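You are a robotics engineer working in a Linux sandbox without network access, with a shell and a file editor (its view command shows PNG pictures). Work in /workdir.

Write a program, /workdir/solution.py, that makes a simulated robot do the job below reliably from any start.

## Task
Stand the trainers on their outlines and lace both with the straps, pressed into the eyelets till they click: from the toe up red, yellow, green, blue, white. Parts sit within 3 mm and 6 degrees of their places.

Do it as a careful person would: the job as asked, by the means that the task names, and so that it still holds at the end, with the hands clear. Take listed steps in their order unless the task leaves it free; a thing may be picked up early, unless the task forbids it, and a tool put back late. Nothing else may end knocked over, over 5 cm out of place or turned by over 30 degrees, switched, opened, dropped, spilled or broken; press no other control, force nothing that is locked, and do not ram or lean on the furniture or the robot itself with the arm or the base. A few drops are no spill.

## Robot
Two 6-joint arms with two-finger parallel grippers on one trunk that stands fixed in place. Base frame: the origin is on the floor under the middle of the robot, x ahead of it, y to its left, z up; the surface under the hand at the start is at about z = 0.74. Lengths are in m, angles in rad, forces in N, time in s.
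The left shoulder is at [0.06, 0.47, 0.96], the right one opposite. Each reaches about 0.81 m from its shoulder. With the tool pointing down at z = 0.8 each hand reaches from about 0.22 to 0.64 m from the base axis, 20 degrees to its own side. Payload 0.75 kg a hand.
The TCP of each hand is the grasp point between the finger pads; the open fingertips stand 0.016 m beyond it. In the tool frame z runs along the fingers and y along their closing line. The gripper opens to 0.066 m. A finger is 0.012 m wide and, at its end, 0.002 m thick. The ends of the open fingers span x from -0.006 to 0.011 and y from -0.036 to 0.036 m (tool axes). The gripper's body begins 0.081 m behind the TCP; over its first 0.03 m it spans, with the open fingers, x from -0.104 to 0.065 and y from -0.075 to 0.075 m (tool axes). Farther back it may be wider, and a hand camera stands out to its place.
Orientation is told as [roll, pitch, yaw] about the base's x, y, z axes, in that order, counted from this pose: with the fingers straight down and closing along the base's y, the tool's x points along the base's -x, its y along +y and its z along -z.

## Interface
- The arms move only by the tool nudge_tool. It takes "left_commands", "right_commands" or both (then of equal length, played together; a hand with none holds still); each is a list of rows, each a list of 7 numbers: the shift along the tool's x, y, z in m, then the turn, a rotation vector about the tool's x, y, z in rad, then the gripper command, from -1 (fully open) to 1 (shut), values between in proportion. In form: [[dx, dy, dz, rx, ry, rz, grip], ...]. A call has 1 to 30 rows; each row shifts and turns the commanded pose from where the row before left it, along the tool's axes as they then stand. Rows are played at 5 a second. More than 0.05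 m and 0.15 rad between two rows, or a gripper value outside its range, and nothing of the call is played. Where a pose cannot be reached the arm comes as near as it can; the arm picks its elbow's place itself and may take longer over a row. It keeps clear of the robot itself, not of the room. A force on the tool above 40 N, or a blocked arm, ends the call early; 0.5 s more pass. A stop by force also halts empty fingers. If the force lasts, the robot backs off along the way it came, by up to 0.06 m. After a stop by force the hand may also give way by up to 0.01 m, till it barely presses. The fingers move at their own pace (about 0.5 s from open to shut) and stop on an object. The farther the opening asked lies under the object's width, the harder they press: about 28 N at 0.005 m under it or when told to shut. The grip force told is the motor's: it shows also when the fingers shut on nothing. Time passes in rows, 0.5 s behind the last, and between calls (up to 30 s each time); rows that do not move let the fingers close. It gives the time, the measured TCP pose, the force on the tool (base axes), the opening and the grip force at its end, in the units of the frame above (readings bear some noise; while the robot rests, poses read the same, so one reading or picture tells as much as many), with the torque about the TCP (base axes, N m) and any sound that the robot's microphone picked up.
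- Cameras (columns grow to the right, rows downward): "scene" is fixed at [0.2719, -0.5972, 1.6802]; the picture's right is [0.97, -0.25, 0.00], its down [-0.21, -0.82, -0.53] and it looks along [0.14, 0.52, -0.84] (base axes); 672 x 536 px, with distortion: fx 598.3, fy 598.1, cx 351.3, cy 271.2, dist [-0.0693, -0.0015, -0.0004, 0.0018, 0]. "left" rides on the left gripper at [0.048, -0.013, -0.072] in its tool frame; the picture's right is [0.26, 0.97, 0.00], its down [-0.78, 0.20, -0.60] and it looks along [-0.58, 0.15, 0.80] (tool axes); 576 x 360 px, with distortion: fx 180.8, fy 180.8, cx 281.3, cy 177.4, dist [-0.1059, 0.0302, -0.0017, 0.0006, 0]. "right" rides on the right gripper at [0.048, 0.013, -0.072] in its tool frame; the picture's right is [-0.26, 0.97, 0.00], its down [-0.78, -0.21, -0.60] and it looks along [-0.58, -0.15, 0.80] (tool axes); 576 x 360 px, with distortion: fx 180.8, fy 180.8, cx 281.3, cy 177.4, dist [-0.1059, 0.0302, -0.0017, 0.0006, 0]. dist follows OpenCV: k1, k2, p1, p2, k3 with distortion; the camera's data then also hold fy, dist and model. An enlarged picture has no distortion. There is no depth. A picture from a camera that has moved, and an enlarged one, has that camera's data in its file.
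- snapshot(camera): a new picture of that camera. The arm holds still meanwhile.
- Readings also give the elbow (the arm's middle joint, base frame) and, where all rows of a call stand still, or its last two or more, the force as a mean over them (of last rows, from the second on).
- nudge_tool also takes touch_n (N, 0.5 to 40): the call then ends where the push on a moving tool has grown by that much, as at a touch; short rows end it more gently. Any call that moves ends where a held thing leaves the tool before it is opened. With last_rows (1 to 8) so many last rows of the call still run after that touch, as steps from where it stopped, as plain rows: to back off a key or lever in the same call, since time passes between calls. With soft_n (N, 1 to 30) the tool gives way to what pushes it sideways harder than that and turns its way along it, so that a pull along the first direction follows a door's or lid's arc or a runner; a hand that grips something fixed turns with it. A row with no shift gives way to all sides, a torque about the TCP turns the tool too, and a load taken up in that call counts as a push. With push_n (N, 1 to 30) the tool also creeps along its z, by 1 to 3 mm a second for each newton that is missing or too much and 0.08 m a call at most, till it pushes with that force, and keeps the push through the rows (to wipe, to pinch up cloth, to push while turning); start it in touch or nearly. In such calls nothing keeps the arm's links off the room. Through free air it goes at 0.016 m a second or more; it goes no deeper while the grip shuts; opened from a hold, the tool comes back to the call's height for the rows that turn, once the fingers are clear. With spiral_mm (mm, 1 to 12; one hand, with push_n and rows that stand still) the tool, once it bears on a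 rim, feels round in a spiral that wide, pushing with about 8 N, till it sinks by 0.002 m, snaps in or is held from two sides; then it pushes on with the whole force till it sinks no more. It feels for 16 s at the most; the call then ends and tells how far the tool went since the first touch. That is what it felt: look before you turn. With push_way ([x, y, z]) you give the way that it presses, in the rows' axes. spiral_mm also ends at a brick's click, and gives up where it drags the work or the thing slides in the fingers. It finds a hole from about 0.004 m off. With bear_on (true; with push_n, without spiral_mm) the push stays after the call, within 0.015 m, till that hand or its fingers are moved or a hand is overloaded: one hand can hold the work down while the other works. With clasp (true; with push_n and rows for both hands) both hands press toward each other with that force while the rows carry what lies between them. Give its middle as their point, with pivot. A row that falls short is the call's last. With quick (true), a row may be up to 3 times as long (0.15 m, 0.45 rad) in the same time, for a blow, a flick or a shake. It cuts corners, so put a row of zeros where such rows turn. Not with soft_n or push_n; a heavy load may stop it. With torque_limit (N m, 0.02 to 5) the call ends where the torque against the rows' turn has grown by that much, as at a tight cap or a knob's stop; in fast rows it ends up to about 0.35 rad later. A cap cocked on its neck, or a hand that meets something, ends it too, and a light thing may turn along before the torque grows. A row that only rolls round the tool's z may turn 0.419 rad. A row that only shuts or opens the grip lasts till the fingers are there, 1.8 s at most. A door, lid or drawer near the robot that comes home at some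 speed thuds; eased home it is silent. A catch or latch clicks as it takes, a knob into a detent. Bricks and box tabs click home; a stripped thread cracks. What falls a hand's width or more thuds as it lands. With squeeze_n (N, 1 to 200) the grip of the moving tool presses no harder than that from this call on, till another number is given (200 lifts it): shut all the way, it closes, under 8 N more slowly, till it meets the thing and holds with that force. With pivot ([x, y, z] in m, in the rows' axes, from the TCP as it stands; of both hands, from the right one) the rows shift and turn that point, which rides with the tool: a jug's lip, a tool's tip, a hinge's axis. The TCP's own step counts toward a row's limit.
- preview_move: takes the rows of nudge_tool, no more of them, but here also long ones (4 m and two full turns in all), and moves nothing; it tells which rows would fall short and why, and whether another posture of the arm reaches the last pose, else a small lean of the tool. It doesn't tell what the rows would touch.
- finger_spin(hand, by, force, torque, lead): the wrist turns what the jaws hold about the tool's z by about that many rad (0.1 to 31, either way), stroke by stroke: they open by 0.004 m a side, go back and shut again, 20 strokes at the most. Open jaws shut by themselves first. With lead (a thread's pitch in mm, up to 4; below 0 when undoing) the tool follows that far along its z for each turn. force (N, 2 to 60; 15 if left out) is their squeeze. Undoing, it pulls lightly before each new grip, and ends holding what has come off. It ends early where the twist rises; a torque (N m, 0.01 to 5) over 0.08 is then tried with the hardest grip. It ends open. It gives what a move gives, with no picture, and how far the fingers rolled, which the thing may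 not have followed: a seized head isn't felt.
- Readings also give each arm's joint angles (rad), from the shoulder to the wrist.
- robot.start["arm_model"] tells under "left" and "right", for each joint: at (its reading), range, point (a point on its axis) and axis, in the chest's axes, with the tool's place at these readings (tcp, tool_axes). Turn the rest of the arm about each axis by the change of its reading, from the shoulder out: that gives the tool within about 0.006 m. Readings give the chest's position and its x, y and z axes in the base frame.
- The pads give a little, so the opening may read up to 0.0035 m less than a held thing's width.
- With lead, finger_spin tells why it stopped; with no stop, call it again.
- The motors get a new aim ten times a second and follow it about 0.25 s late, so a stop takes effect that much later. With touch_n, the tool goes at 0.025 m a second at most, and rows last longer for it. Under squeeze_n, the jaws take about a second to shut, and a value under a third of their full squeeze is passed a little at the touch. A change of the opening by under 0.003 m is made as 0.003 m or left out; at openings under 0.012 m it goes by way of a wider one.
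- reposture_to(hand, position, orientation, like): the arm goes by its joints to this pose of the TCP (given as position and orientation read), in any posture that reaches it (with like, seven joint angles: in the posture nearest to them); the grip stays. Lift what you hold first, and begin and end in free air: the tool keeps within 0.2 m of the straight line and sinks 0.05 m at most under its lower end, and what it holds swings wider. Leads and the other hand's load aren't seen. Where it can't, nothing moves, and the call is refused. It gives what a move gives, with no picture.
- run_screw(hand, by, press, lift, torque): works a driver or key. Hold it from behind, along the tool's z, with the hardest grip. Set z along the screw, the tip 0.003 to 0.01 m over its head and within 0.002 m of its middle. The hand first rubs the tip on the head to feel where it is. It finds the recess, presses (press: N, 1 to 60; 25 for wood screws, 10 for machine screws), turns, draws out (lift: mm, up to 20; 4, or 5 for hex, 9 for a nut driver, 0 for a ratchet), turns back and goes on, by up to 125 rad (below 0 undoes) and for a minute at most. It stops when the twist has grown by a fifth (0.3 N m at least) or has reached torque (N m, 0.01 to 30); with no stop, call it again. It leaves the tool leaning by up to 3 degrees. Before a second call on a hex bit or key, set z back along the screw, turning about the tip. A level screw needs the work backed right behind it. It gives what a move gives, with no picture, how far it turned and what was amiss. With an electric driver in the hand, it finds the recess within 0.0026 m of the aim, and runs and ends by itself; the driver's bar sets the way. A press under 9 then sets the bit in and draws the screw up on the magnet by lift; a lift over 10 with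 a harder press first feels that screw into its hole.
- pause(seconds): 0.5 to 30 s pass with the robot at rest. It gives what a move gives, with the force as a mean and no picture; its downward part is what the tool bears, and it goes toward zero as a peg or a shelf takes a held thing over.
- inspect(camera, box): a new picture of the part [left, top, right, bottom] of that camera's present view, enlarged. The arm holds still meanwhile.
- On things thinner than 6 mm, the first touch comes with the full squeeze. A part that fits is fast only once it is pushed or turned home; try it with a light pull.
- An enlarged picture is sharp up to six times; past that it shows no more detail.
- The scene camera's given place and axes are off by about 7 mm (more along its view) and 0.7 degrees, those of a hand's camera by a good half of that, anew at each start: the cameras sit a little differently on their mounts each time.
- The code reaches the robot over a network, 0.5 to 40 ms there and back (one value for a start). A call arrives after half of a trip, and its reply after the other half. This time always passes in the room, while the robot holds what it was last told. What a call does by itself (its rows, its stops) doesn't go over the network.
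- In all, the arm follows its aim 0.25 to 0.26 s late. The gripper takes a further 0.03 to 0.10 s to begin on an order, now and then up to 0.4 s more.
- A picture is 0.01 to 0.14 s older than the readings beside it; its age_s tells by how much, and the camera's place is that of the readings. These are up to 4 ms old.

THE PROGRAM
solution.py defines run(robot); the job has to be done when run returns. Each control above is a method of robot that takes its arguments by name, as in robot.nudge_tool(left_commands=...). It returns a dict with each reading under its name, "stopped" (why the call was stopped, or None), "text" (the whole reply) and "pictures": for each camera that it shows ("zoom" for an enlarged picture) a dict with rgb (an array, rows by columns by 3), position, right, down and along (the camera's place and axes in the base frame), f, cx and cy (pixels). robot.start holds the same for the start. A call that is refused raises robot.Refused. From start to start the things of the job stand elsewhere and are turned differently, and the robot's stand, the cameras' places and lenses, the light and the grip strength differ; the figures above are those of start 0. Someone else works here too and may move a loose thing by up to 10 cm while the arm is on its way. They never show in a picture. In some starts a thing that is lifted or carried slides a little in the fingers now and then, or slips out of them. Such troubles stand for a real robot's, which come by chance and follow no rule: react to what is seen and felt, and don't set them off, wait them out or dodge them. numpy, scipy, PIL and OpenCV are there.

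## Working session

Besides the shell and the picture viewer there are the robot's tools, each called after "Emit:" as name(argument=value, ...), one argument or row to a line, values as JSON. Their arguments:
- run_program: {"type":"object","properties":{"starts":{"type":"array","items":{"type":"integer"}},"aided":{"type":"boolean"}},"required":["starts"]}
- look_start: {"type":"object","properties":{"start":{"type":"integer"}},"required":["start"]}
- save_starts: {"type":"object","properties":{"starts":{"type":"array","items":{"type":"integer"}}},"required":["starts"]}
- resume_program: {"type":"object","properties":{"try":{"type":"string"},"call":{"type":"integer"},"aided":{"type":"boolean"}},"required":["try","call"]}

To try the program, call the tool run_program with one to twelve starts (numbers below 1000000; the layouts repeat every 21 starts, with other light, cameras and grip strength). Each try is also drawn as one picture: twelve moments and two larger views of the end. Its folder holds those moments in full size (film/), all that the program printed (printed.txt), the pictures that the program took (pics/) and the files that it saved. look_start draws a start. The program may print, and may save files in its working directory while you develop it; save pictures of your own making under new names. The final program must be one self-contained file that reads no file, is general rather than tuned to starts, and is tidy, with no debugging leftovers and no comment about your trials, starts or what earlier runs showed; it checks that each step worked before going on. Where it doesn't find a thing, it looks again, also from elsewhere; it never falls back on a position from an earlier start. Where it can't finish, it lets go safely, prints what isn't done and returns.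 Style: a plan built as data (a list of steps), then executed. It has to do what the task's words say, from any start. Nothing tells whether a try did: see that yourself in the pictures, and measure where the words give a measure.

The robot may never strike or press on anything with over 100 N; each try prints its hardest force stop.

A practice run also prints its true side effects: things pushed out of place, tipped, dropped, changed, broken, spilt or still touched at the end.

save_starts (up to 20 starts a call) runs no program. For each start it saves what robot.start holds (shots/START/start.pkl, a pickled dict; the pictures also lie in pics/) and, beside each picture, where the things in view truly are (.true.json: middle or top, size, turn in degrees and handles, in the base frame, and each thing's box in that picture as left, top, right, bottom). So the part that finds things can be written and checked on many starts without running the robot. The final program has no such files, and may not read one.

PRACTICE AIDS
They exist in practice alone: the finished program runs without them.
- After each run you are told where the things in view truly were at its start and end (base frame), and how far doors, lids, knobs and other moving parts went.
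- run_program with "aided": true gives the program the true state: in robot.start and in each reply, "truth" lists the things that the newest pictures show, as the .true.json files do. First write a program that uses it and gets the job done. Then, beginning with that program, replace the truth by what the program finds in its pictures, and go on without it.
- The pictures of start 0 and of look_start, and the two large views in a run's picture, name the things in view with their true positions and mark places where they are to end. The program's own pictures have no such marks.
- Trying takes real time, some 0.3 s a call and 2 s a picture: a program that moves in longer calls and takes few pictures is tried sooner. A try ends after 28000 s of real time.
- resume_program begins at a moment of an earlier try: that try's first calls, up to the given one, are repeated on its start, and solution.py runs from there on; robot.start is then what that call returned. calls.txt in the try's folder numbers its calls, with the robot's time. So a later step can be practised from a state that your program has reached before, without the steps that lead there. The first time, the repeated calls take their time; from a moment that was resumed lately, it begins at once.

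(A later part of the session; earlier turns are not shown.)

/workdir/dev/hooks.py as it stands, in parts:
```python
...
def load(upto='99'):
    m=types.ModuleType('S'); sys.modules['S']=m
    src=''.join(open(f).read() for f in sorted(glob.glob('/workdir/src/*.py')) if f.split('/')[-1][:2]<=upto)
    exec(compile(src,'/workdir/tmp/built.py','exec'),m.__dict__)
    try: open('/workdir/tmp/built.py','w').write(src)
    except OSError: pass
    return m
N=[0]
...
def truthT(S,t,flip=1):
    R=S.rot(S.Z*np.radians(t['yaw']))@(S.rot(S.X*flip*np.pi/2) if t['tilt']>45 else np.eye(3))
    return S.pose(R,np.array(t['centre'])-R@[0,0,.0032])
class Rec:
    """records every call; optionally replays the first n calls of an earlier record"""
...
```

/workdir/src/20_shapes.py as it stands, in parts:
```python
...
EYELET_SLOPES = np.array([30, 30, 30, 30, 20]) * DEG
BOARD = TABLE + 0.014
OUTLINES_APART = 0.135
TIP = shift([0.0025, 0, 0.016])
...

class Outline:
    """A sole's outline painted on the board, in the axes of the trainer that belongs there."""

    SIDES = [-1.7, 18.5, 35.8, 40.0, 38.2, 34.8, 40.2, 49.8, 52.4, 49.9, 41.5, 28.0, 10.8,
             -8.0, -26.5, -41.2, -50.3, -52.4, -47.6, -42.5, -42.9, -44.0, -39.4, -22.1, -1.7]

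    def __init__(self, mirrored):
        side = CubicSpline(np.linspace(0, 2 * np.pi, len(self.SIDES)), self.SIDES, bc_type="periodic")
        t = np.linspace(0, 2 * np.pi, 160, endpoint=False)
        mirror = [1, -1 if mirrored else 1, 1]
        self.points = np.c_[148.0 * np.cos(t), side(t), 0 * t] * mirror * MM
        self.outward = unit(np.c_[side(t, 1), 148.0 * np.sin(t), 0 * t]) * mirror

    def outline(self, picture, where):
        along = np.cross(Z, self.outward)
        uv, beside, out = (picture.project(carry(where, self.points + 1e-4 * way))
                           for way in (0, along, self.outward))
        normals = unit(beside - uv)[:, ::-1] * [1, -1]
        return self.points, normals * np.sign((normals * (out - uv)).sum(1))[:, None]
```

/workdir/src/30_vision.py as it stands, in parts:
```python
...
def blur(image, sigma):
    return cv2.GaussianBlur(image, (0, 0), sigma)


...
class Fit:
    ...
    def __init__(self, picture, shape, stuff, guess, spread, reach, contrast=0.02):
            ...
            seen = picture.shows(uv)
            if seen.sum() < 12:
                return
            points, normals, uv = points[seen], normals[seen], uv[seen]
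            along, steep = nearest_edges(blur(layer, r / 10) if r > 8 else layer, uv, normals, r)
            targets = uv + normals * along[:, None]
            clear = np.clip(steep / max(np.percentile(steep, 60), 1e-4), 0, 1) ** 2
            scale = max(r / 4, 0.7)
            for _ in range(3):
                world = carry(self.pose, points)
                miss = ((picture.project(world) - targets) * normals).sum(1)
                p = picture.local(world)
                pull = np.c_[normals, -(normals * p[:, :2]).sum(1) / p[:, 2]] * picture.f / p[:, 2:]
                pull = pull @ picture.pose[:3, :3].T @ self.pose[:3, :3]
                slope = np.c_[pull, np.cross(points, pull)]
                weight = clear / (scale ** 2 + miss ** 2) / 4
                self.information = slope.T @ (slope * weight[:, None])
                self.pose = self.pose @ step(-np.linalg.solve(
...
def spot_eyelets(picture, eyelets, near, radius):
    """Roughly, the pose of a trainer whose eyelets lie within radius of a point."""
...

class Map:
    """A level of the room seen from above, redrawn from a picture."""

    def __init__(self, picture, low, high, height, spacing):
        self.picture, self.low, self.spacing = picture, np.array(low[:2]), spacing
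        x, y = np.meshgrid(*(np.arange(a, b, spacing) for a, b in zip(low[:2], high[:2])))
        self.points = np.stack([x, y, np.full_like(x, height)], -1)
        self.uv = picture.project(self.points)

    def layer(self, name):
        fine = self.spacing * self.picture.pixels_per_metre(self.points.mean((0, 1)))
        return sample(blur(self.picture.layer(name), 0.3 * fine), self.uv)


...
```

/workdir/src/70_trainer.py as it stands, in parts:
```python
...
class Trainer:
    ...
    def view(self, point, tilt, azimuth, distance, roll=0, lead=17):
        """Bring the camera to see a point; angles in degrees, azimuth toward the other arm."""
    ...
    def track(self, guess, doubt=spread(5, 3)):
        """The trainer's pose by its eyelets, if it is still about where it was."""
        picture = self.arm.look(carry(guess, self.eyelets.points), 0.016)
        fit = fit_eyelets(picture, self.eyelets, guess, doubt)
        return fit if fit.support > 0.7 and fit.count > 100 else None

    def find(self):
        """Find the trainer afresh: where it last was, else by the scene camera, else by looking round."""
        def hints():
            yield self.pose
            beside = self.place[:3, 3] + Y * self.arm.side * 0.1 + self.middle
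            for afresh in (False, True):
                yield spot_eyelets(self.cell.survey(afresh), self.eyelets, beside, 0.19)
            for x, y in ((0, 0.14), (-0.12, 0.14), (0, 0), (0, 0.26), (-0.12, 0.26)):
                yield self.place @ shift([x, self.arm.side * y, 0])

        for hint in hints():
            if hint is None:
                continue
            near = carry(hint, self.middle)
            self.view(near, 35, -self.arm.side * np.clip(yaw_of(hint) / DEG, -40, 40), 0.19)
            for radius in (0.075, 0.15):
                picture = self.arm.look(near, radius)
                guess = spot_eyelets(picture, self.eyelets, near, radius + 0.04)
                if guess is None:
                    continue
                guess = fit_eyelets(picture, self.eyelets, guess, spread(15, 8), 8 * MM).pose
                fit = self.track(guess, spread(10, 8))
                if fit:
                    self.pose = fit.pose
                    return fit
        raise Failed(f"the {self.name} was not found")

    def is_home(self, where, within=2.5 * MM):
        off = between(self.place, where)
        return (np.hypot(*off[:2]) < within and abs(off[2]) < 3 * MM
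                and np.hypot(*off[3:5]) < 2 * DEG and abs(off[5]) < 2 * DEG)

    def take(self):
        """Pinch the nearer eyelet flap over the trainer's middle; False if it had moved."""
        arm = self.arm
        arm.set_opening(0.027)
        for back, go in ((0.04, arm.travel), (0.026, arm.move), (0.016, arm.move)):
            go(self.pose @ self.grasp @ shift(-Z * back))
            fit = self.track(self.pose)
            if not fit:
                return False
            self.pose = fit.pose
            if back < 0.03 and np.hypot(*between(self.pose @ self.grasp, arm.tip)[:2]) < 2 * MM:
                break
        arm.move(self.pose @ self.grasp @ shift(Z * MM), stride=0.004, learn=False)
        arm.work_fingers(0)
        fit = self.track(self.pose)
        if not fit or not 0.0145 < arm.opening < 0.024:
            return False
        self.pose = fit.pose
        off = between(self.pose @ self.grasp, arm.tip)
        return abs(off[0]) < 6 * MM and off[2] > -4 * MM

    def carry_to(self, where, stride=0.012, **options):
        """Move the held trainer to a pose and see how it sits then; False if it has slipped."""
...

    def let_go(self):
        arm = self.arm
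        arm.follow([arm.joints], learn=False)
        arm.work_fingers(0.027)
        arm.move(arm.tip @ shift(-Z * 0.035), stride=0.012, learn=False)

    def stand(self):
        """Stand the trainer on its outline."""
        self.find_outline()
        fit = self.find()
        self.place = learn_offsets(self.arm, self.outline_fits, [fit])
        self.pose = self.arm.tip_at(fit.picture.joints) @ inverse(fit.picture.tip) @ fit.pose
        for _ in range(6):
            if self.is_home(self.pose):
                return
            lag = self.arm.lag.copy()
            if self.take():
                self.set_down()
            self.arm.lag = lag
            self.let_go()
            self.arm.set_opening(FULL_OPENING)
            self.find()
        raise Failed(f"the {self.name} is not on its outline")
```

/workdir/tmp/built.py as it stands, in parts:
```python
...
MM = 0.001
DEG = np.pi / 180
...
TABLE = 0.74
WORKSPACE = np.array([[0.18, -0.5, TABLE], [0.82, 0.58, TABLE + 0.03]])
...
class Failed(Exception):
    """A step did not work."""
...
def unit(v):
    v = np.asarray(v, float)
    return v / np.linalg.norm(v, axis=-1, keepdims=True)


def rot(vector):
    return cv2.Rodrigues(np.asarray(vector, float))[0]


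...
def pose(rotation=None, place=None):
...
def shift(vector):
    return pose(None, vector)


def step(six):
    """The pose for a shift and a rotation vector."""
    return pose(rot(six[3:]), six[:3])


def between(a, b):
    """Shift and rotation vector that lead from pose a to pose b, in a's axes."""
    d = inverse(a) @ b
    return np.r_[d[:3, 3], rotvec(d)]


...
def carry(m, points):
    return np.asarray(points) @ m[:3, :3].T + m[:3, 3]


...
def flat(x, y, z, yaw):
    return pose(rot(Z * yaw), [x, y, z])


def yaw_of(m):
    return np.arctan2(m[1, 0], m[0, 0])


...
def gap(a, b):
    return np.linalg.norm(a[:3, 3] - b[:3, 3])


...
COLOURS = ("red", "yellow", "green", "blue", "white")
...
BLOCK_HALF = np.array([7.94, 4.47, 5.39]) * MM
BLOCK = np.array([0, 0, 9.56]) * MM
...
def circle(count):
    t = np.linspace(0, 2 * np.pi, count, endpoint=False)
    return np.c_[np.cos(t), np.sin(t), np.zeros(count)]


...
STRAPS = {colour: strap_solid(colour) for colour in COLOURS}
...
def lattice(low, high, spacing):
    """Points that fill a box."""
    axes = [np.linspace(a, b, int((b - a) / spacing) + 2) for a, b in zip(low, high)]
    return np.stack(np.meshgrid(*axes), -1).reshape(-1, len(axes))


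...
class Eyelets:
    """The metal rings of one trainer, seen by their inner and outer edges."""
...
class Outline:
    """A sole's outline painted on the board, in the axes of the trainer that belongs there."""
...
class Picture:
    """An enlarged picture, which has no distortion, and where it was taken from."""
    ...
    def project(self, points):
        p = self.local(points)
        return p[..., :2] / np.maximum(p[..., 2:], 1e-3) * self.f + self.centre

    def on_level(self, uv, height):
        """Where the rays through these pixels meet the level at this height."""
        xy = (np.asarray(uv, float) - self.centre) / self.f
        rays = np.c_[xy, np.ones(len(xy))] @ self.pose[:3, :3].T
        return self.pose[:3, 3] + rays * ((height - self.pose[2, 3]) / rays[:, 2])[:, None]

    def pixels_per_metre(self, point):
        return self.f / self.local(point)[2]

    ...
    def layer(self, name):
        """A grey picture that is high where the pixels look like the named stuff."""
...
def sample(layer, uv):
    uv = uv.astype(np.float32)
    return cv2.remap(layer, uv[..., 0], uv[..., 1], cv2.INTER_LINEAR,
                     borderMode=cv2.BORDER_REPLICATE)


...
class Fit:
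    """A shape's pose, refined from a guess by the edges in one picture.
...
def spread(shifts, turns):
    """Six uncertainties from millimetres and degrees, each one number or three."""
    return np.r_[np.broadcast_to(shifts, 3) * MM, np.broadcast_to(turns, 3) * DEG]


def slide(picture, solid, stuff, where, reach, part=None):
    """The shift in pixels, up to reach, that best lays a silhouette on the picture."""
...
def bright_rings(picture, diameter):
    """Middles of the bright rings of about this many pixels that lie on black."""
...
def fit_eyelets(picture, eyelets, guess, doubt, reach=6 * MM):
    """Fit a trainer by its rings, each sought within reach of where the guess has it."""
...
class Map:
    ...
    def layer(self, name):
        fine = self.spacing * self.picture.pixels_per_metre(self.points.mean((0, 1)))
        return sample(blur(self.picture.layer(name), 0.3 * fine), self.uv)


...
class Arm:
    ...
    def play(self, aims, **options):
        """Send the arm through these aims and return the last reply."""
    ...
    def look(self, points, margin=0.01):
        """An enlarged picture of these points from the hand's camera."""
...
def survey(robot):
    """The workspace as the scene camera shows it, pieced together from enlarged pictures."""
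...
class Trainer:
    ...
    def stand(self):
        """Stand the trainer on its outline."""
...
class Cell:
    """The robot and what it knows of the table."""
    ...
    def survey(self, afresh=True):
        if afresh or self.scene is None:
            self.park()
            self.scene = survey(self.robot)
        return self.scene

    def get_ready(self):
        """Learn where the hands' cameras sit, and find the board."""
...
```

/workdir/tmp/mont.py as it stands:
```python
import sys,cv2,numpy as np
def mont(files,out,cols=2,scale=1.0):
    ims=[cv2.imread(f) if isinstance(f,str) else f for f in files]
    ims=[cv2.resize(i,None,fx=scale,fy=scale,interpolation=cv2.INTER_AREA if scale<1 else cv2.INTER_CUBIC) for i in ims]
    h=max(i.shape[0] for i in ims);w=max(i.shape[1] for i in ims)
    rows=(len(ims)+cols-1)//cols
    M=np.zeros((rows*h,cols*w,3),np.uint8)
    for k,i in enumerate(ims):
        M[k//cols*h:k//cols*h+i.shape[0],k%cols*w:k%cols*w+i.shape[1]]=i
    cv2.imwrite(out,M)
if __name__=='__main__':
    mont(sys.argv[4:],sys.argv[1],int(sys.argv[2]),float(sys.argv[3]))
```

View /workdir/runs/015_start18/o001_scene.jpg

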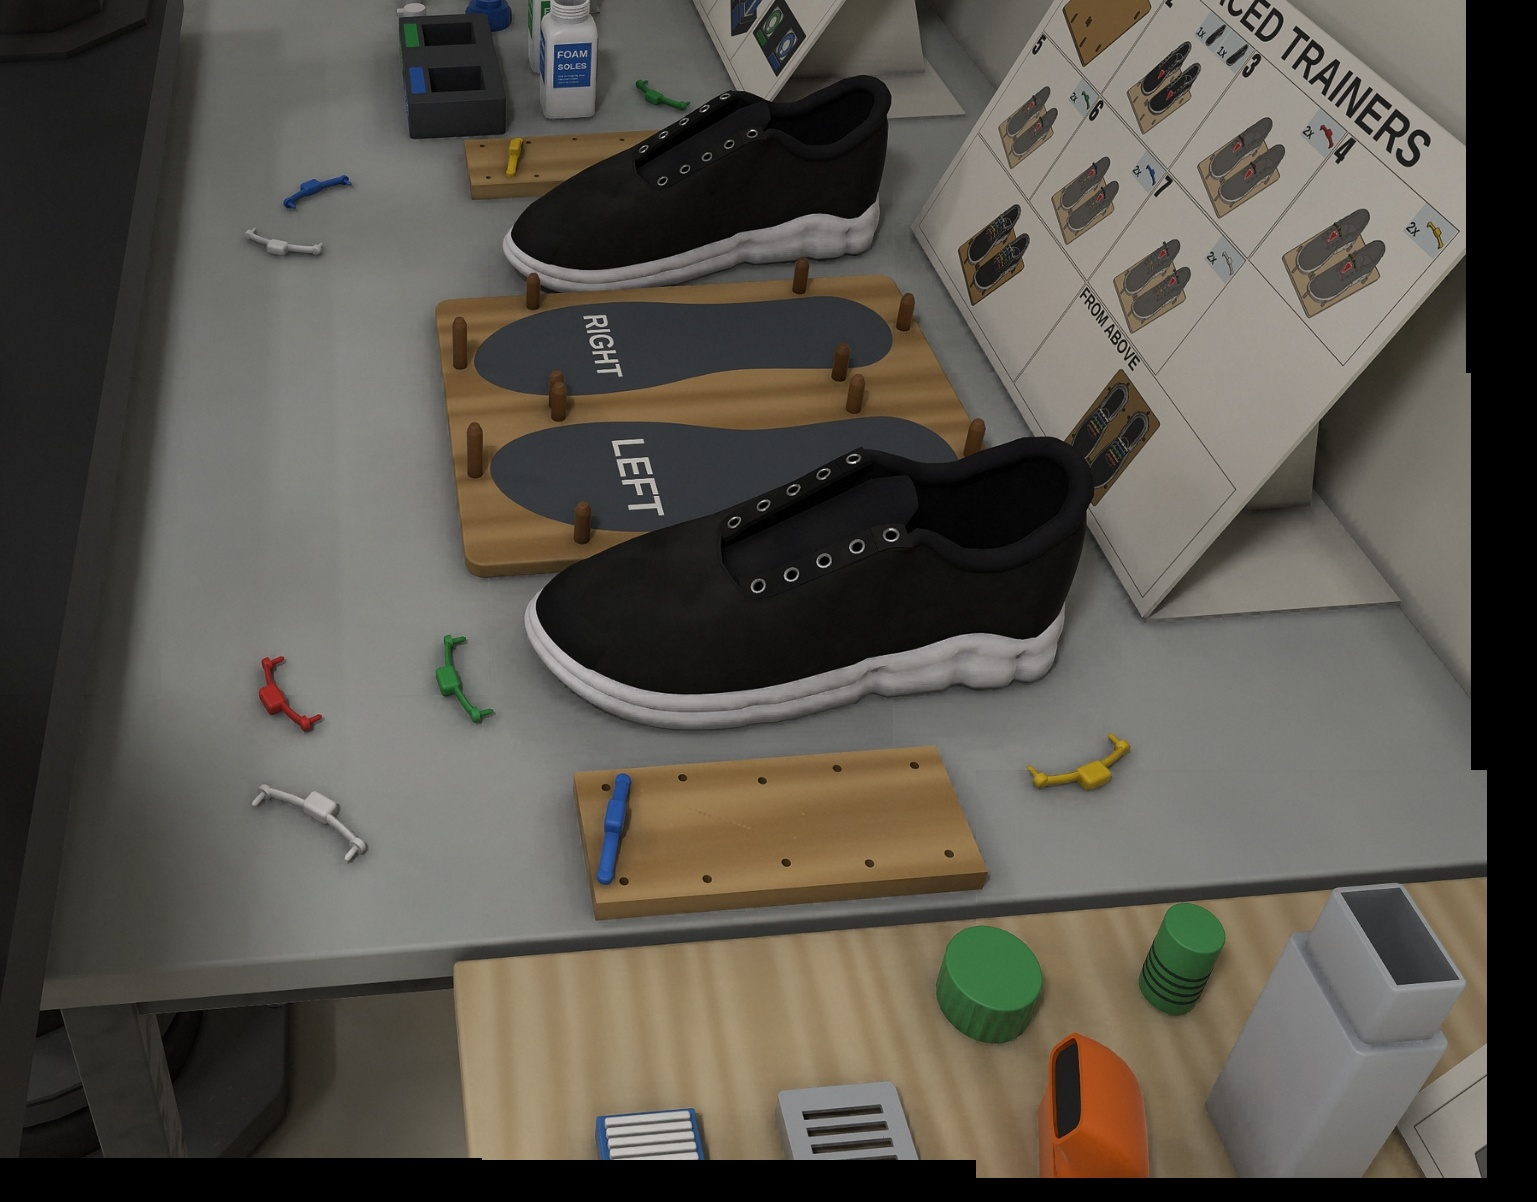

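```bash
cd /workdir; cat > tmp/target.py <<'E'
import sys; sys.path.insert(0,'/workdir/dev')
from hooks import *; import json
S=load(); from scipy.optimize import least_squares
def scene(path):
    d=pickle.load(open(path,'rb')); p=S.Picture(d,d['pose']); p.hidden=d['hidden']; return p
def truth(s): return json.load(open(f'/workdir/shots/{s}/pics/000_scene.true.json'))['things']
def calibrate(p,s):
    obs=[]
    for t in truth(s):
        if 'strap' in t['name'] and t['tilt']>80:
            c=t['name'].split()[0]; best=None
            for flip in (1,-1):
                T=truthT(S,t,flip); d,sc=S.slide(p,S.STRAPS[c],c,T,0.025)
                if best is None or sc>best[0]: best=(sc,T,d)
            sc,T,d=best; G=S.shift(p.on_level([p.project(T[:3,3])+d],T[2,3])[0]-T[:3,3])@T
            f=S.Fit(p,S.STRAPS[c],c,G,S.spread([3,.1,3],[.1,3,.1]),.002)
            if f.support>.75: obs.append((S.carry(T,[0,0,.0032]),p.project(S.carry(f.pose,[0,0,.0032]))))
    P=np.array([o[0] for o in obs]); U=np.array([o[1] for o in obs]); p0=p.pose.copy()
    def res(x):
        p.pose=p0@S.step(x); return np.r_[(p.project(P)-U).ravel()/.6,x/S.spread(7,.7)]
    r=least_squares(res,np.zeros(6),x_scale=.01,loss='soft_l1'); res(r.x); return len(obs),np.abs(r.fun[:-6]).mean()
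if __name__=='__main__':
  for s in (4,8,12,13,17,18):
    fs=sorted(glob.glob(f'runs/015_start{s}/scene*.pkl')); p=scene(fs[0]); print(s,calibrate(p,s),end=' ')
    for side in (-1,1):
        g=S.flat(.561,-.03+side*.067,.7525,0); f=S.Fit(p,S.Outline(side>0),'paint',g,S.spread([8,8,.01],[.01,.01,2]),.008,.05)
        f=S.Fit(p,S.Outline(side>0),'paint',f.pose,S.spread([8,8,.01],[.01,.01,2]),.002,.05)
        print('outline',f.pose[:2,3],round(np.degrees(S.yaw_of(f.pose)),1),round(f.support,2),end=' ')
    print()
    q=scene(fs[-1]); q.pose=p.pose
    for pic,z in((p,.74),(q,.752)):
      for side in(-1,1):
        t=[t for t in truth(s) if t['name']=='washed '+('right' if side>0 else 'left')+' trainer'][0]
        g=S.flat(*t['centre'][:2],.74,np.radians(t['yaw']-90)) if z==.74 else S.flat(.561,-.03+side*.067,z,0)
        f=S.fit_eyelets(pic,S.Eyelets(side>0),g,S.spread([5,5,.01],[.01,.01,2]))
        if f.support>.5: print('    ',z,side,((f.pose[:2,3]-g[:2,3])*1e3).round(1) if z==.74 else f.pose[:2,3],round(np.degrees(S.yaw_of(f.pose)),1),round(f.support,2),end='')
    print()
E
python tmp/target.py
```

```text
4 (8, np.float64(0.4727762195338237)) outline [ 0.5593 -0.0973] 0.1 0.9 outline [0.5593 0.0387] 0.1 0.92 
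     0.74 -1 [-3.5  1.2] -0.0 1.0     0.74 1 [-2.9  2.9] 3.1 1.0     0.752 -1 [ 0.5578 -0.0948] -0.3 1.0
8 (6, np.float64(0.47744371327146795)) outline [ 0.5593 -0.0971] 0.0 0.84 outline [0.5588 0.039 ] 0.1 0.78 
     0.74 -1 [-2.3  1.7] 3.4 0.96     0.74 1 [-2.7  3.2] 0.0 1.0
12 (6, np.float64(0.5754744019456955)) outline [ 0.5591 -0.099 ] -0.1 0.61 outline [0.5591 0.0367] -0.1 0.9 
     0.74 -1 [-2.  -4.9] -1.1 1.0     0.74 1 [-3.  -4.2] -1.6 0.91     0.752 -1 [ 0.5592 -0.1024] 0.6 1.0
13 (7, np.float64(0.42426978846569413)) outline [ 0.5595 -0.0974] 0.0 0.91 outline [0.5592 0.0385] 0.0 0.84 
     0.74 -1 [-2.5  2. ] 1.7 1.0     0.74 1 [-2.2  2.5] 0.6 1.0     0.752 -1 [ 0.5561 -0.0966] -1.0 1.0
17 (6, np.float64(0.6422341798960062)) outline [ 0.5594 -0.0978] 0.0 0.96 outline [0.5593 0.0382] 0.1 0.91 
     0.74 -1 [-3.5 -0.5] -0.8 1.0     0.74 1 [-3.3  0.3] 0.7 1.0     0.752 1 [0.5579 0.037 ] 0.0 1.0
18 (6, np.float64(0.6091665749337712)) outline [ 0.5586 -0.0984] 0.2 0.63 outline [0.5589 0.037 ] 0.0 0.86 
     0.74 -1 [-2.2 -4.9] 2.1 1.0     0.74 1 [-2.6 -4.4] 6.6 0.93     0.752 -1 [ 0.5594 -0.1005] -0.2 1.0     0.752 1 [0.5581 0.034 ] -0.0 0.96
```

```bash
cd /workdir; cat > tmp/dbg1.py <<'E'
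import sys; sys.path.insert(0,'/workdir/dev')
from hooks import *
S=load()
class R:
    def __getattr__(s,n): raise SystemExit
import os; os.chdir('/workdir/tmp')
f=S.spot_eyelets
def g(p,e,near,r):
    out=f(p,e,near,r); uv=S.bright_rings(p,8.3*S.MM*p.pixels_per_metre(near))
    print('spot',near,r,len(uv),8.3*S.MM*p.pixels_per_metre(near),None if out is None else (out[:3,3],np.degrees(S.yaw_of(out))))
    im=p.rgb[...,::-1].copy()
    for u in uv: cv2.circle(im,tuple(u.astype(int)),14,(0,255,0))
    if out is not None:
        for u in p.project(S.carry(out,e.points)): cv2.circle(im,tuple(u.astype(int)),3,(255,0,255),-1)
    N[0]+=1; cv2.imwrite(f'sp{N[0]}.png',im)
    if N[0]==3: raise SystemExit
    return out
S.spot_eyelets=g
c=S.Cell(Rec(R(),sys.argv[1],10**6)); c.get_ready(); c.trainers['left'].stand()
E
python tmp/dbg1.py 015_start8; cd tmp; python mont.py m.png 2 1 sp2.png sp3.png
```

```text
[ WARN:0@0.024] global loadsave.cpp:275 findDecoder imread_('sp2.png'): can't open/read file: check file path/integrity
[ WARN:0@0.024] global loadsave.cpp:275 findDecoder imread_('sp3.png'): can't open/read file: check file path/integrity
Traceback (most recent call last):
  File "/workdir/tmp/mont.py", line 12, in <module>
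    mont(sys.argv[4:],sys.argv[1],int(sys.argv[2]),float(sys.argv[3]))
    ~~~~^^^^^^^^^^^^^^^^^^^^^^^^^^^^^^^^^^^^^^^^^^^^^^^^^^^^^^^^^^^^^^
  File "/workdir/tmp/mont.py", line 4, in mont
    ims=[cv2.resize(i,None,fx=scale,fy=scale,interpolation=cv2.INTER_AREA if scale<1 else cv2.INTER_CUBIC) for i in ims]
         ~~~~~~~~~~^^^^^^^^^^^^^^^^^^^^^^^^^^^^^^^^^^^^^^^^^^^^^^^^^^^^^^^^^^^^^^^^^^^^^^^^^^^^^^^^^^^^^^^
cv2.error: OpenCV(4.12.0) /io/opencv/modules/imgproc/src/resize.cpp:4208: error: (-215:Assertion failed) !ssize.empty() in function 'resize'
```

View /workdir/tmp/m.png

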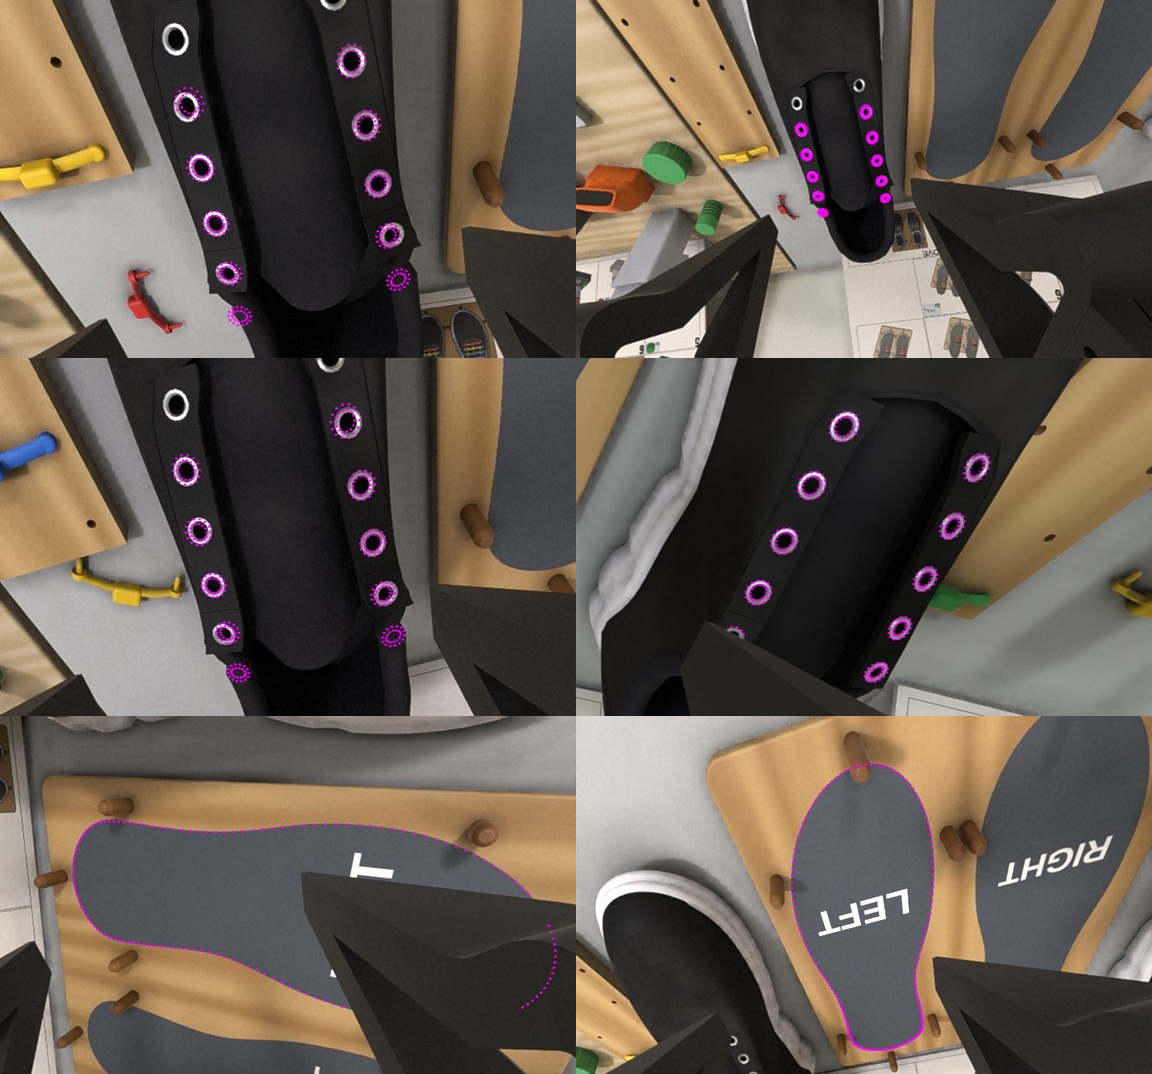

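```bash
cd /workdir; sed -i 's/    def __getattr__(s,n): raise SystemExit/    pass/' tmp/dbg1.py; python tmp/dbg1.py 015_start8 && cd tmp && python mont.py m.png 2 0.8 sp2.png sp3.png
```

```text
spot [ 0.5635 -0.2089  0.852 ] 0.19 36 10.962875769394953 (array([ 0.5806, -0.2367,  0.754 ]), np.float64(3.8608332118002484))
spot [ 0.5792 -0.2375  0.852 ] 0.11499999999999999 18 19.282156672963605 (array([ 0.5861, -0.2548,  0.754 ]), np.float64(2.323839053671082))
spot [ 0.5792 -0.2375  0.852 ] 0.19 15 10.561929932042098 (array([ 0.5859, -0.2551,  0.754 ]), np.float64(1.819033069462202))
```

```bash
cd /workdir; python - <<'E'
import re
p='src/20_shapes.py'; s=open(p).read()
s=s.replace("BOARD = TABLE + 0.014\nOUTLINES_APART = 0.135","BOARD = TABLE + 0.0125\nRACK = TABLE + 0.014\nOUTLINES_APART = 0.136")
s=s.replace("- uv)\n\n\n\nclass Outline","- uv)\n\n\nclass Outline")
open(p,'w').write(s)
p='src/30_vision.py'; s=open(p).read()
s=s.replace('''class Map:''','''def find_eyelets(picture, eyelets, near, radius):
    """The pose of a trainer near a point; the rows look alike, so their neighbours are tried too."""
    guess = spot_eyelets(picture, eyelets, near, radius)
    if guess is None:
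        return None
    row = (eyelets.pairs[2] - eyelets.pairs[1]).mean(0)
    fits = [fit_eyelets(picture, eyelets, guess @ shift(k * row), spread(15, 8), 8 * MM)
            for k in (0, -1, 1)]
    return max(fits, key=lambda fit: fit.count).pose


class Map:''')
open(p,'w').write(s)
p='src/70_trainer.py'; s=open(p).read()
a=s.index("    def find(self):"); b=s.index("    def take(self):")
s=s[:a]+'''    def find(self):
        """Find the trainer afresh: where it last was, else by the scene camera, else by looking round."""
        def beside(x, y):
            return shift(Z * (TABLE - BOARD)) @ self.place @ shift([x, self.arm.side * y, 0])

        def hints():
            yield self.pose
            for afresh in (False, True):
                yield spot_eyelets(self.cell.survey(afresh), self.eyelets,
                                   carry(beside(0, 0.14), self.middle), 0.19)
            for x, y in ((0, 0.14), (-0.12, 0.14), (0, 0), (0, 0.26), (-0.12, 0.26)):
                yield beside(x, y)

        for hint in hints():
            if hint is None:
                continue
            near = carry(hint, self.middle)
            self.view(near, 35, -self.arm.side * np.clip(yaw_of(hint) / DEG, -40, 40), 0.19)
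            for radius in (0.075, 0.15):
                guess = find_eyelets(self.arm.look(near, radius), self.eyelets, near, radius + 0.04)
                if guess is None or self.arm.side * between(self.place, guess)[1] < -0.06:
                    continue
                fit = self.track(guess, spread(10, 8))
                if fit:
                    self.pose = fit.pose
                    return fit
        raise Failed(f"the {self.name} was not found")

    def is_home(self):
        """Whether it stands flat between its pegs, which leave it under 2 mm of play."""
        off = between(self.place, self.pose)
        return (np.hypot(*off[:2]) < 8 * MM and abs(off[2]) < 4 * MM
                and np.hypot(*off[3:5]) < 1.7 * DEG and abs(off[5]) < 3 * DEG)

'''+s[b:]
a=s.index("        for _ in range(3):\n            for height"); b=s.index("    def let_go")
s=s[:a]+'''        for x, y in ((-0.5, 0), (-0.5, 3), (-0.5, -3), (-3.5, 0), (2.5, 0)):
            aim = self.place @ shift([x * MM, y * MM, 0])
            for height in (0.044, 0.038, 0.033, 0.028):
                if not self.carry_to(shift(Z * height) @ aim, 0.004):
                    return False
                off = between(aim, self.pose)
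                if np.hypot(*off[:2]) < 1.3 * MM and abs(off[5]) < 0.4 * DEG:
                    break
            if not self.carry_to(shift(-Z * 0.006) @ aim, 0.005, learn=False):
                return False
            if between(self.place, self.pose)[2] < 6 * MM:
                return True
            if not self.carry_to(shift(Z * over) @ self.place, 0.008):
                return False
        return False

'''+s[b:]
s=s.replace("if self.is_home(self.pose):","if self.is_home():")
open(p,'w').write(s)
E
cat > tmp/fl.py <<'E'
import sys; sys.path.insert(0,'/workdir/dev')
from hooks import *
S=load(); from scipy import ndimage
def scene(path):
    d=pickle.load(open(path,'rb')); p=S.Picture(d,d['pose']); p.hidden=d['hidden']; return p
out=[]
for s in (4,8,12,13,17,18):
    p=scene(sorted(glob.glob(f'runs/015_start{s}/scene*.pkl'))[-1])
    L=np.log(S.blur(p.rgb.astype(np.float32),2.0)+10)
    g=np.hypot(cv2.Sobel(L,cv2.CV_32F,1,0)/8,cv2.Sobel(L,cv2.CV_32F,0,1)/8).max(2)
    sm=(g<float(sys.argv[1]))&(p.hidden==0)
    sm=cv2.morphologyEx(sm.astype(np.uint8),cv2.MORPH_OPEN,np.ones((5,5),np.uint8))
    n,lab,st,_=cv2.connectedComponentsWithStats(sm,connectivity=4)
    rs=np.random.RandomState(1); col=rs.randint(60,255,(n,3)); col[0]=0
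    im=(0.5*p.rgb[...,::-1]+0.5*col[lab]).astype(np.uint8); cv2.imwrite(f'tmp/fl{s}.png',im); out.append(f'tmp/fl{s}.png')
    big=np.argsort(-st[1:,4])[:7]+1
    print(s,[(int(st[k,4]/1e3),tuple(np.median(p.rgb[lab==k],0).astype(int).tolist())) for k in big])
mont(out,'tmp/m.png',3,0.34)
E
python tmp/fl.py 0.008
```

```text
4 [(319, (142, 144, 140)), (147, (150, 149, 138)), (107, (51, 51, 52)), (70, (114, 116, 111)), (44, (49, 49, 48)), (36, (66, 66, 68)), (36, (46, 46, 46))]
8 [(282, (136, 137, 135)), (104, (115, 116, 113)), (60, (132, 129, 121)), (23, (66, 69, 74)), (22, (74, 78, 83)), (18, (56, 56, 58)), (14, (48, 47, 46))]
12 [(436, (149, 139, 134)), (29, (149, 136, 125)), (23, (174, 159, 148)), (16, (188, 170, 160)), (16, (41, 37, 37)), (16, (94, 82, 70)), (12, (116, 108, 103))]
13 [(347, (145, 143, 141)), (200, (66, 64, 66)), (106, (117, 115, 112)), (41, (152, 145, 137)), (26, (71, 72, 77)), (21, (168, 157, 145)), (19, (51, 51, 53))]
17 [(553, (131, 131, 129)), (80, (48, 47, 49)), (36, (150, 143, 133)), (34, (61, 64, 70)), (27, (139, 139, 139)), (9, (48, 49, 51)), (9, (106, 105, 100))]
18 [(500, (126, 127, 123)), (64, (32, 31, 31)), (26, (43, 42, 39)), (23, (122, 121, 121)), (22, (157, 152, 144)), (19, (75, 70, 60)), (18, (121, 118, 109))]
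```

View /workdir/tmp/m.png

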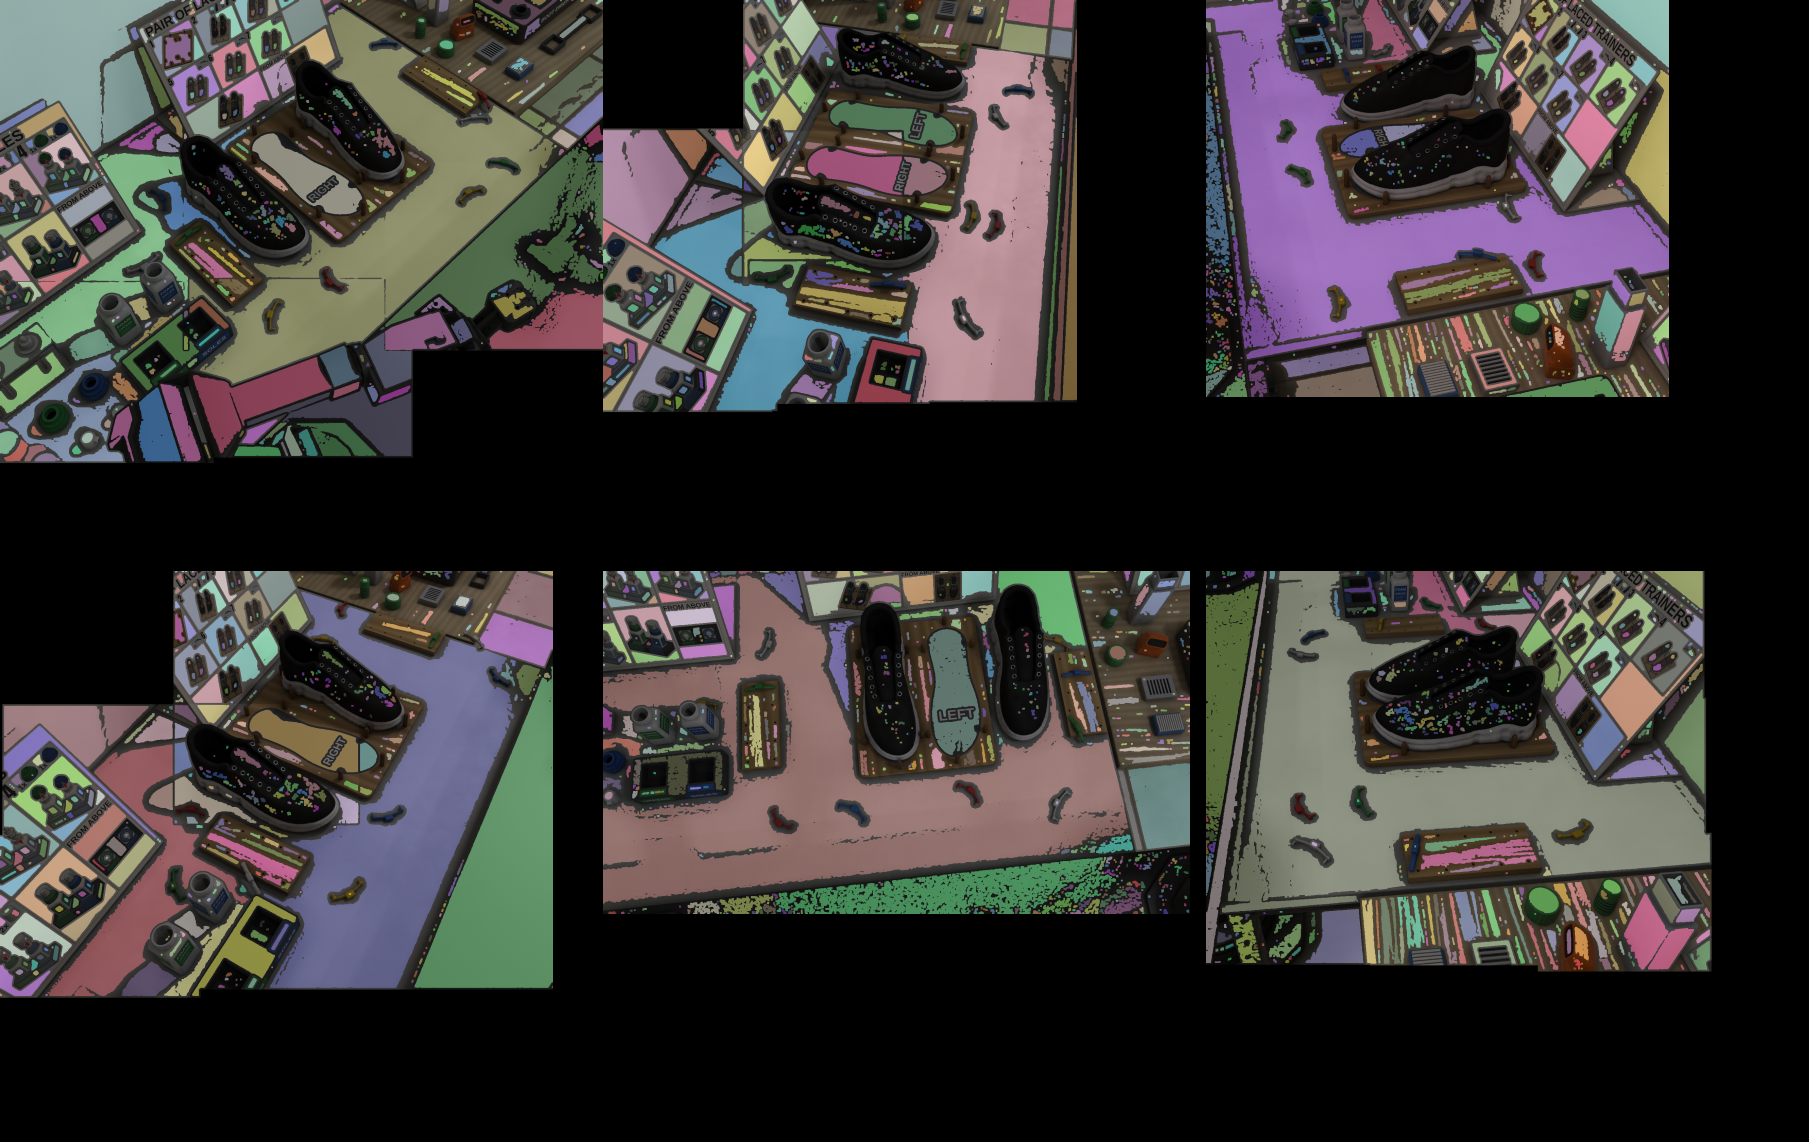

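```bash
cd /workdir
cat > src/60_spotting.py <<'E'
# ---------------------------------------------------------- the table's top

RESTS = ([flat(0, 0, TABLE + BLOCK_HALF[1], yaw) @ pose(rot(X * 90 * DEG))
          for yaw in np.arange(0, 360, 10) * DEG]
         + [flat(0, 0, RACK, yaw) for yaw in np.arange(0, 180, 10) * DEG])


def is_lying(strap):
    return abs(strap[2, 1]) > 0.7


def colour_at(picture, point):
    uv = picture.project(point)[None]
    levels = {colour: sample(picture.layer(colour), uv)[0, 0] for colour in COLOURS}
    levels["white"] = 0.2
    return max(levels, key=levels.get)


def fit_strap(picture, colour, guess, doubt, reach):
    """Fit a strap whose guess may be off by doubt about its block."""
    return Fit(picture, STRAPS[colour], colour, guess, doubt, reach)


def spot_straps(picture, colour, near, radius):
    """Fits of the straps of one colour that rest within radius of a point, the clearest first."""
    scale = picture.pixels_per_metre(near)
    kernel = np.ones((int(0.022 * scale) | 1,) * 2, np.uint8)
    ridges = cv2.morphologyEx(picture.layer(colour), cv2.MORPH_TOPHAT, kernel)
    full = 0.12 if colour == "white" else 0.3
    ridges = np.minimum(ridges / full, 1) * (picture.hidden == 0)
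    heat = blur(ridges, 3 * MM * scale)
    peaks = np.argwhere((heat == cv2.dilate(heat, kernel)) & (heat > 0.3))[:, ::-1]
    peaks = peaks[np.linalg.norm((picture.on_level(peaks, TABLE + 0.01) - near)[:, :2], axis=1) < radius]
    middles = np.array([lump.mean(0) for lump in STRAPS[colour].lumps])
    nudges = lattice([-4 * MM, -4 * MM], [4 * MM, 4 * MM], 1.7 * MM) * scale
    ridges, guesses = blur(ridges, 0.6 * MM * scale), []
    for peak in peaks:
        trials = []
        for rest in RESTS:
            block = carry(rest, BLOCK)
            guess = shift(picture.on_level([peak], block[2])[0] - block) @ rest
            inside = picture.project(carry(guess, middles))
            across = unit(inside[1] - inside[6])
            rim = np.vstack([inside[[3, 4, 8, 9]] + side * 7 * MM * scale * across[::-1] * [1, -1]
                             for side in (-1, 1)] + [inside[[1, 6]] + 8 * MM * scale * np.array([across, -across])])
            score = (sample(ridges, inside + nudges[:, None]).mean(1)
                     - sample(ridges, rim + nudges[:, None]).mean(1))
            place = picture.on_level([peak + nudges[score.argmax()]], block[2])[0]
            trials.append((score.max(), shift(place - block) @ rest))
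        trials.sort(key=lambda trial: -trial[0])
        guesses.append([trial for trial in trials[:5] if trial[0] > 0.3])
    guesses = sorted(filter(None, guesses), key=lambda trials: -trials[0][0])[:8]
    fits = []
    for trials in guesses:
        fit = max((fit_strap(picture, colour, guess, resting(guess), 2.5 * MM) for _, guess in trials),
                  key=lambda fit: fit.support)
        if fit.support > 0.5 and colour_at(picture, carry(fit.pose, BLOCK)) == colour:
            fits.append(fit)
    fits.sort(key=lambda fit: -fit.support)
    return [fit for k, fit in enumerate(fits) if all(gap(fit.pose, other.pose) > 0.015 for other in fits[:k])]


def resting(strap, height=6):
    """How far a guess of a strap at rest may be off."""
    return spread([5, height, 5], [3, 8, 2]) if is_lying(strap) else spread([5, 5, height], [4, 4, 8])
E
cat > tmp/sp.py <<'E'
import sys; sys.path.insert(0,'/workdir/dev')
from hooks import *; import json
S=load()
def scene(path):
    d=pickle.load(open(path,'rb')); p=S.Picture(d,d['pose']); p.hidden=d['hidden']; return p
def truth(s): return json.load(open(f'/workdir/shots/{s}/pics/000_scene.true.json'))['things']
for s in (4,8,12,13,17,18):
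    p=scene(sorted(glob.glob(f'runs/015_start{s}/scene*.pkl'))[-1]); t0=time.time(); line=''
    for c in S.COLOURS:
        T=[t for t in truth(s) if t['name'].startswith(c+' lace')]
        fs=S.spot_straps(p,c,S.WORKSPACE.mean(0),.62); line+=f' | {c[0]}'
        for f in fs:
            m=S.carry(f.pose,[0,0,.0032]); d=[np.hypot(*(m-t['centre'])[:2]) for t in T]
            if d and min(d)<.03:
                t=T.pop(np.argmin(d)); ok=S.is_lying(f.pose)==(t['tilt']>45) and abs((np.degrees(S.yaw_of(f.pose))-t['yaw']+90)%180-90)<8
                line+=f' {f.support:.2f}'+('' if ok else '(POSE)')
            else: line+=f' FALSE{f.support:.2f}@{m[0]:.2f},{m[1]:.2f}'
        for t in T: line+=f" MISS{t['centre'][:2]}"
    print(s,f'{time.time()-t0:.1f}s',line)
E
python tmp/sp.py
```

```text
4 24.0s  | r 0.99 0.89 | y 1.00 0.96 FALSE0.73@0.82,0.02 | g 1.00(POSE) 0.94 | b 1.00(POSE) 1.00 | w 0.83 FALSE0.58@0.27,0.52 FALSE0.55@0.33,0.50 MISS[0.41, -0.334]
8 18.6s  | r 1.00 | y 0.96 MISS[0.605, -0.363] | g 1.00 0.91 | b 1.00 0.97 | w 0.54 FALSE0.54@0.83,0.10 MISS[0.332, -0.173]
12 22.0s  | r 1.00 0.66 | y 0.99 FALSE0.52@0.82,-0.10 MISS[0.697, 0.283] | g 1.00 1.00 FALSE0.51@0.74,0.49 | b 0.96 0.87 FALSE0.62@0.41,-0.57 FALSE0.51@0.51,0.44 | w 0.87 FALSE0.51@0.73,0.40 MISS[0.602, 0.416]
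13 22.3s  | r 1.00 0.96 | y 0.99 0.94 FALSE0.58@0.81,-0.04 FALSE0.55@0.81,-0.25 | g 0.94 0.88 FALSE0.52@0.69,-0.51 | b 1.00 0.98 FALSE0.58@0.41,-0.55 | w 0.71 MISS[0.363, -0.42]
17 20.1s  | r 1.00 1.00 | y 0.93 FALSE0.59@0.82,0.09 FALSE0.58@0.82,-0.12 0.54 | g 0.96 0.95 | b 0.99 0.92 FALSE0.64@0.43,-0.53 | w 0.97 FALSE0.64@0.60,-0.20 FALSE0.51@0.80,0.20 FALSE0.51@0.54,0.09 MISS[0.294, -0.277]
18 18.0s  | r 1.00 1.00 | y 0.99 0.68 | g 1.00 0.98 FALSE0.52@0.40,0.56 | b 1.00 0.90 | w 0.93 0.70 FALSE0.54@0.78,0.52
```

```bash
cd /workdir; cat > tmp/crop.py <<'E'
import sys; sys.path.insert(0,'/workdir/dev')
from hooks import *; import json
S=load()
def scene(path):
    d=pickle.load(open(path,'rb')); p=S.Picture(d,d['pose']); p.hidden=d['hidden']; return p
def truth(s): return json.load(open(f'/workdir/shots/{s}/pics/000_scene.true.json'))['things']
ims=[]
for s,cs in ((4,'wgb'),(8,'wy'),(12,'wyr'),(13,'w'),(17,'wy'),(18,'wy')):
    p=scene(sorted(glob.glob(f'runs/015_start{s}/scene*.pkl'))[-1]); P=cv2.copyMakeBorder(p.rgb[...,::-1],*[100]*4,cv2.BORDER_CONSTANT)
    for t in truth(s):
        if 'strap' in t['name'] and t['name'][0] in cs:
            u,v=(p.project(t['centre'])+100).astype(int); im=P[v-75:v+75,u-75:u+75].copy(); cv2.putText(im,f"{s} {t['name'][0]} {t['centre'][0]:.2f},{t['centre'][1]:.2f}",(2,12),0,.4,(0,0,255)); ims.append(im)
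while len(ims)%7: ims.append(ims[0]*0)
cv2.imwrite('tmp/m.png',cv2.resize(np.vstack([np.hstack(ims[i:i+7]) for i in range(0,len(ims),7)]),None,fx=1.3,fy=1.3,interpolation=cv2.INTER_CUBIC))
E
python tmp/crop.py
```

```text
(no output)
```

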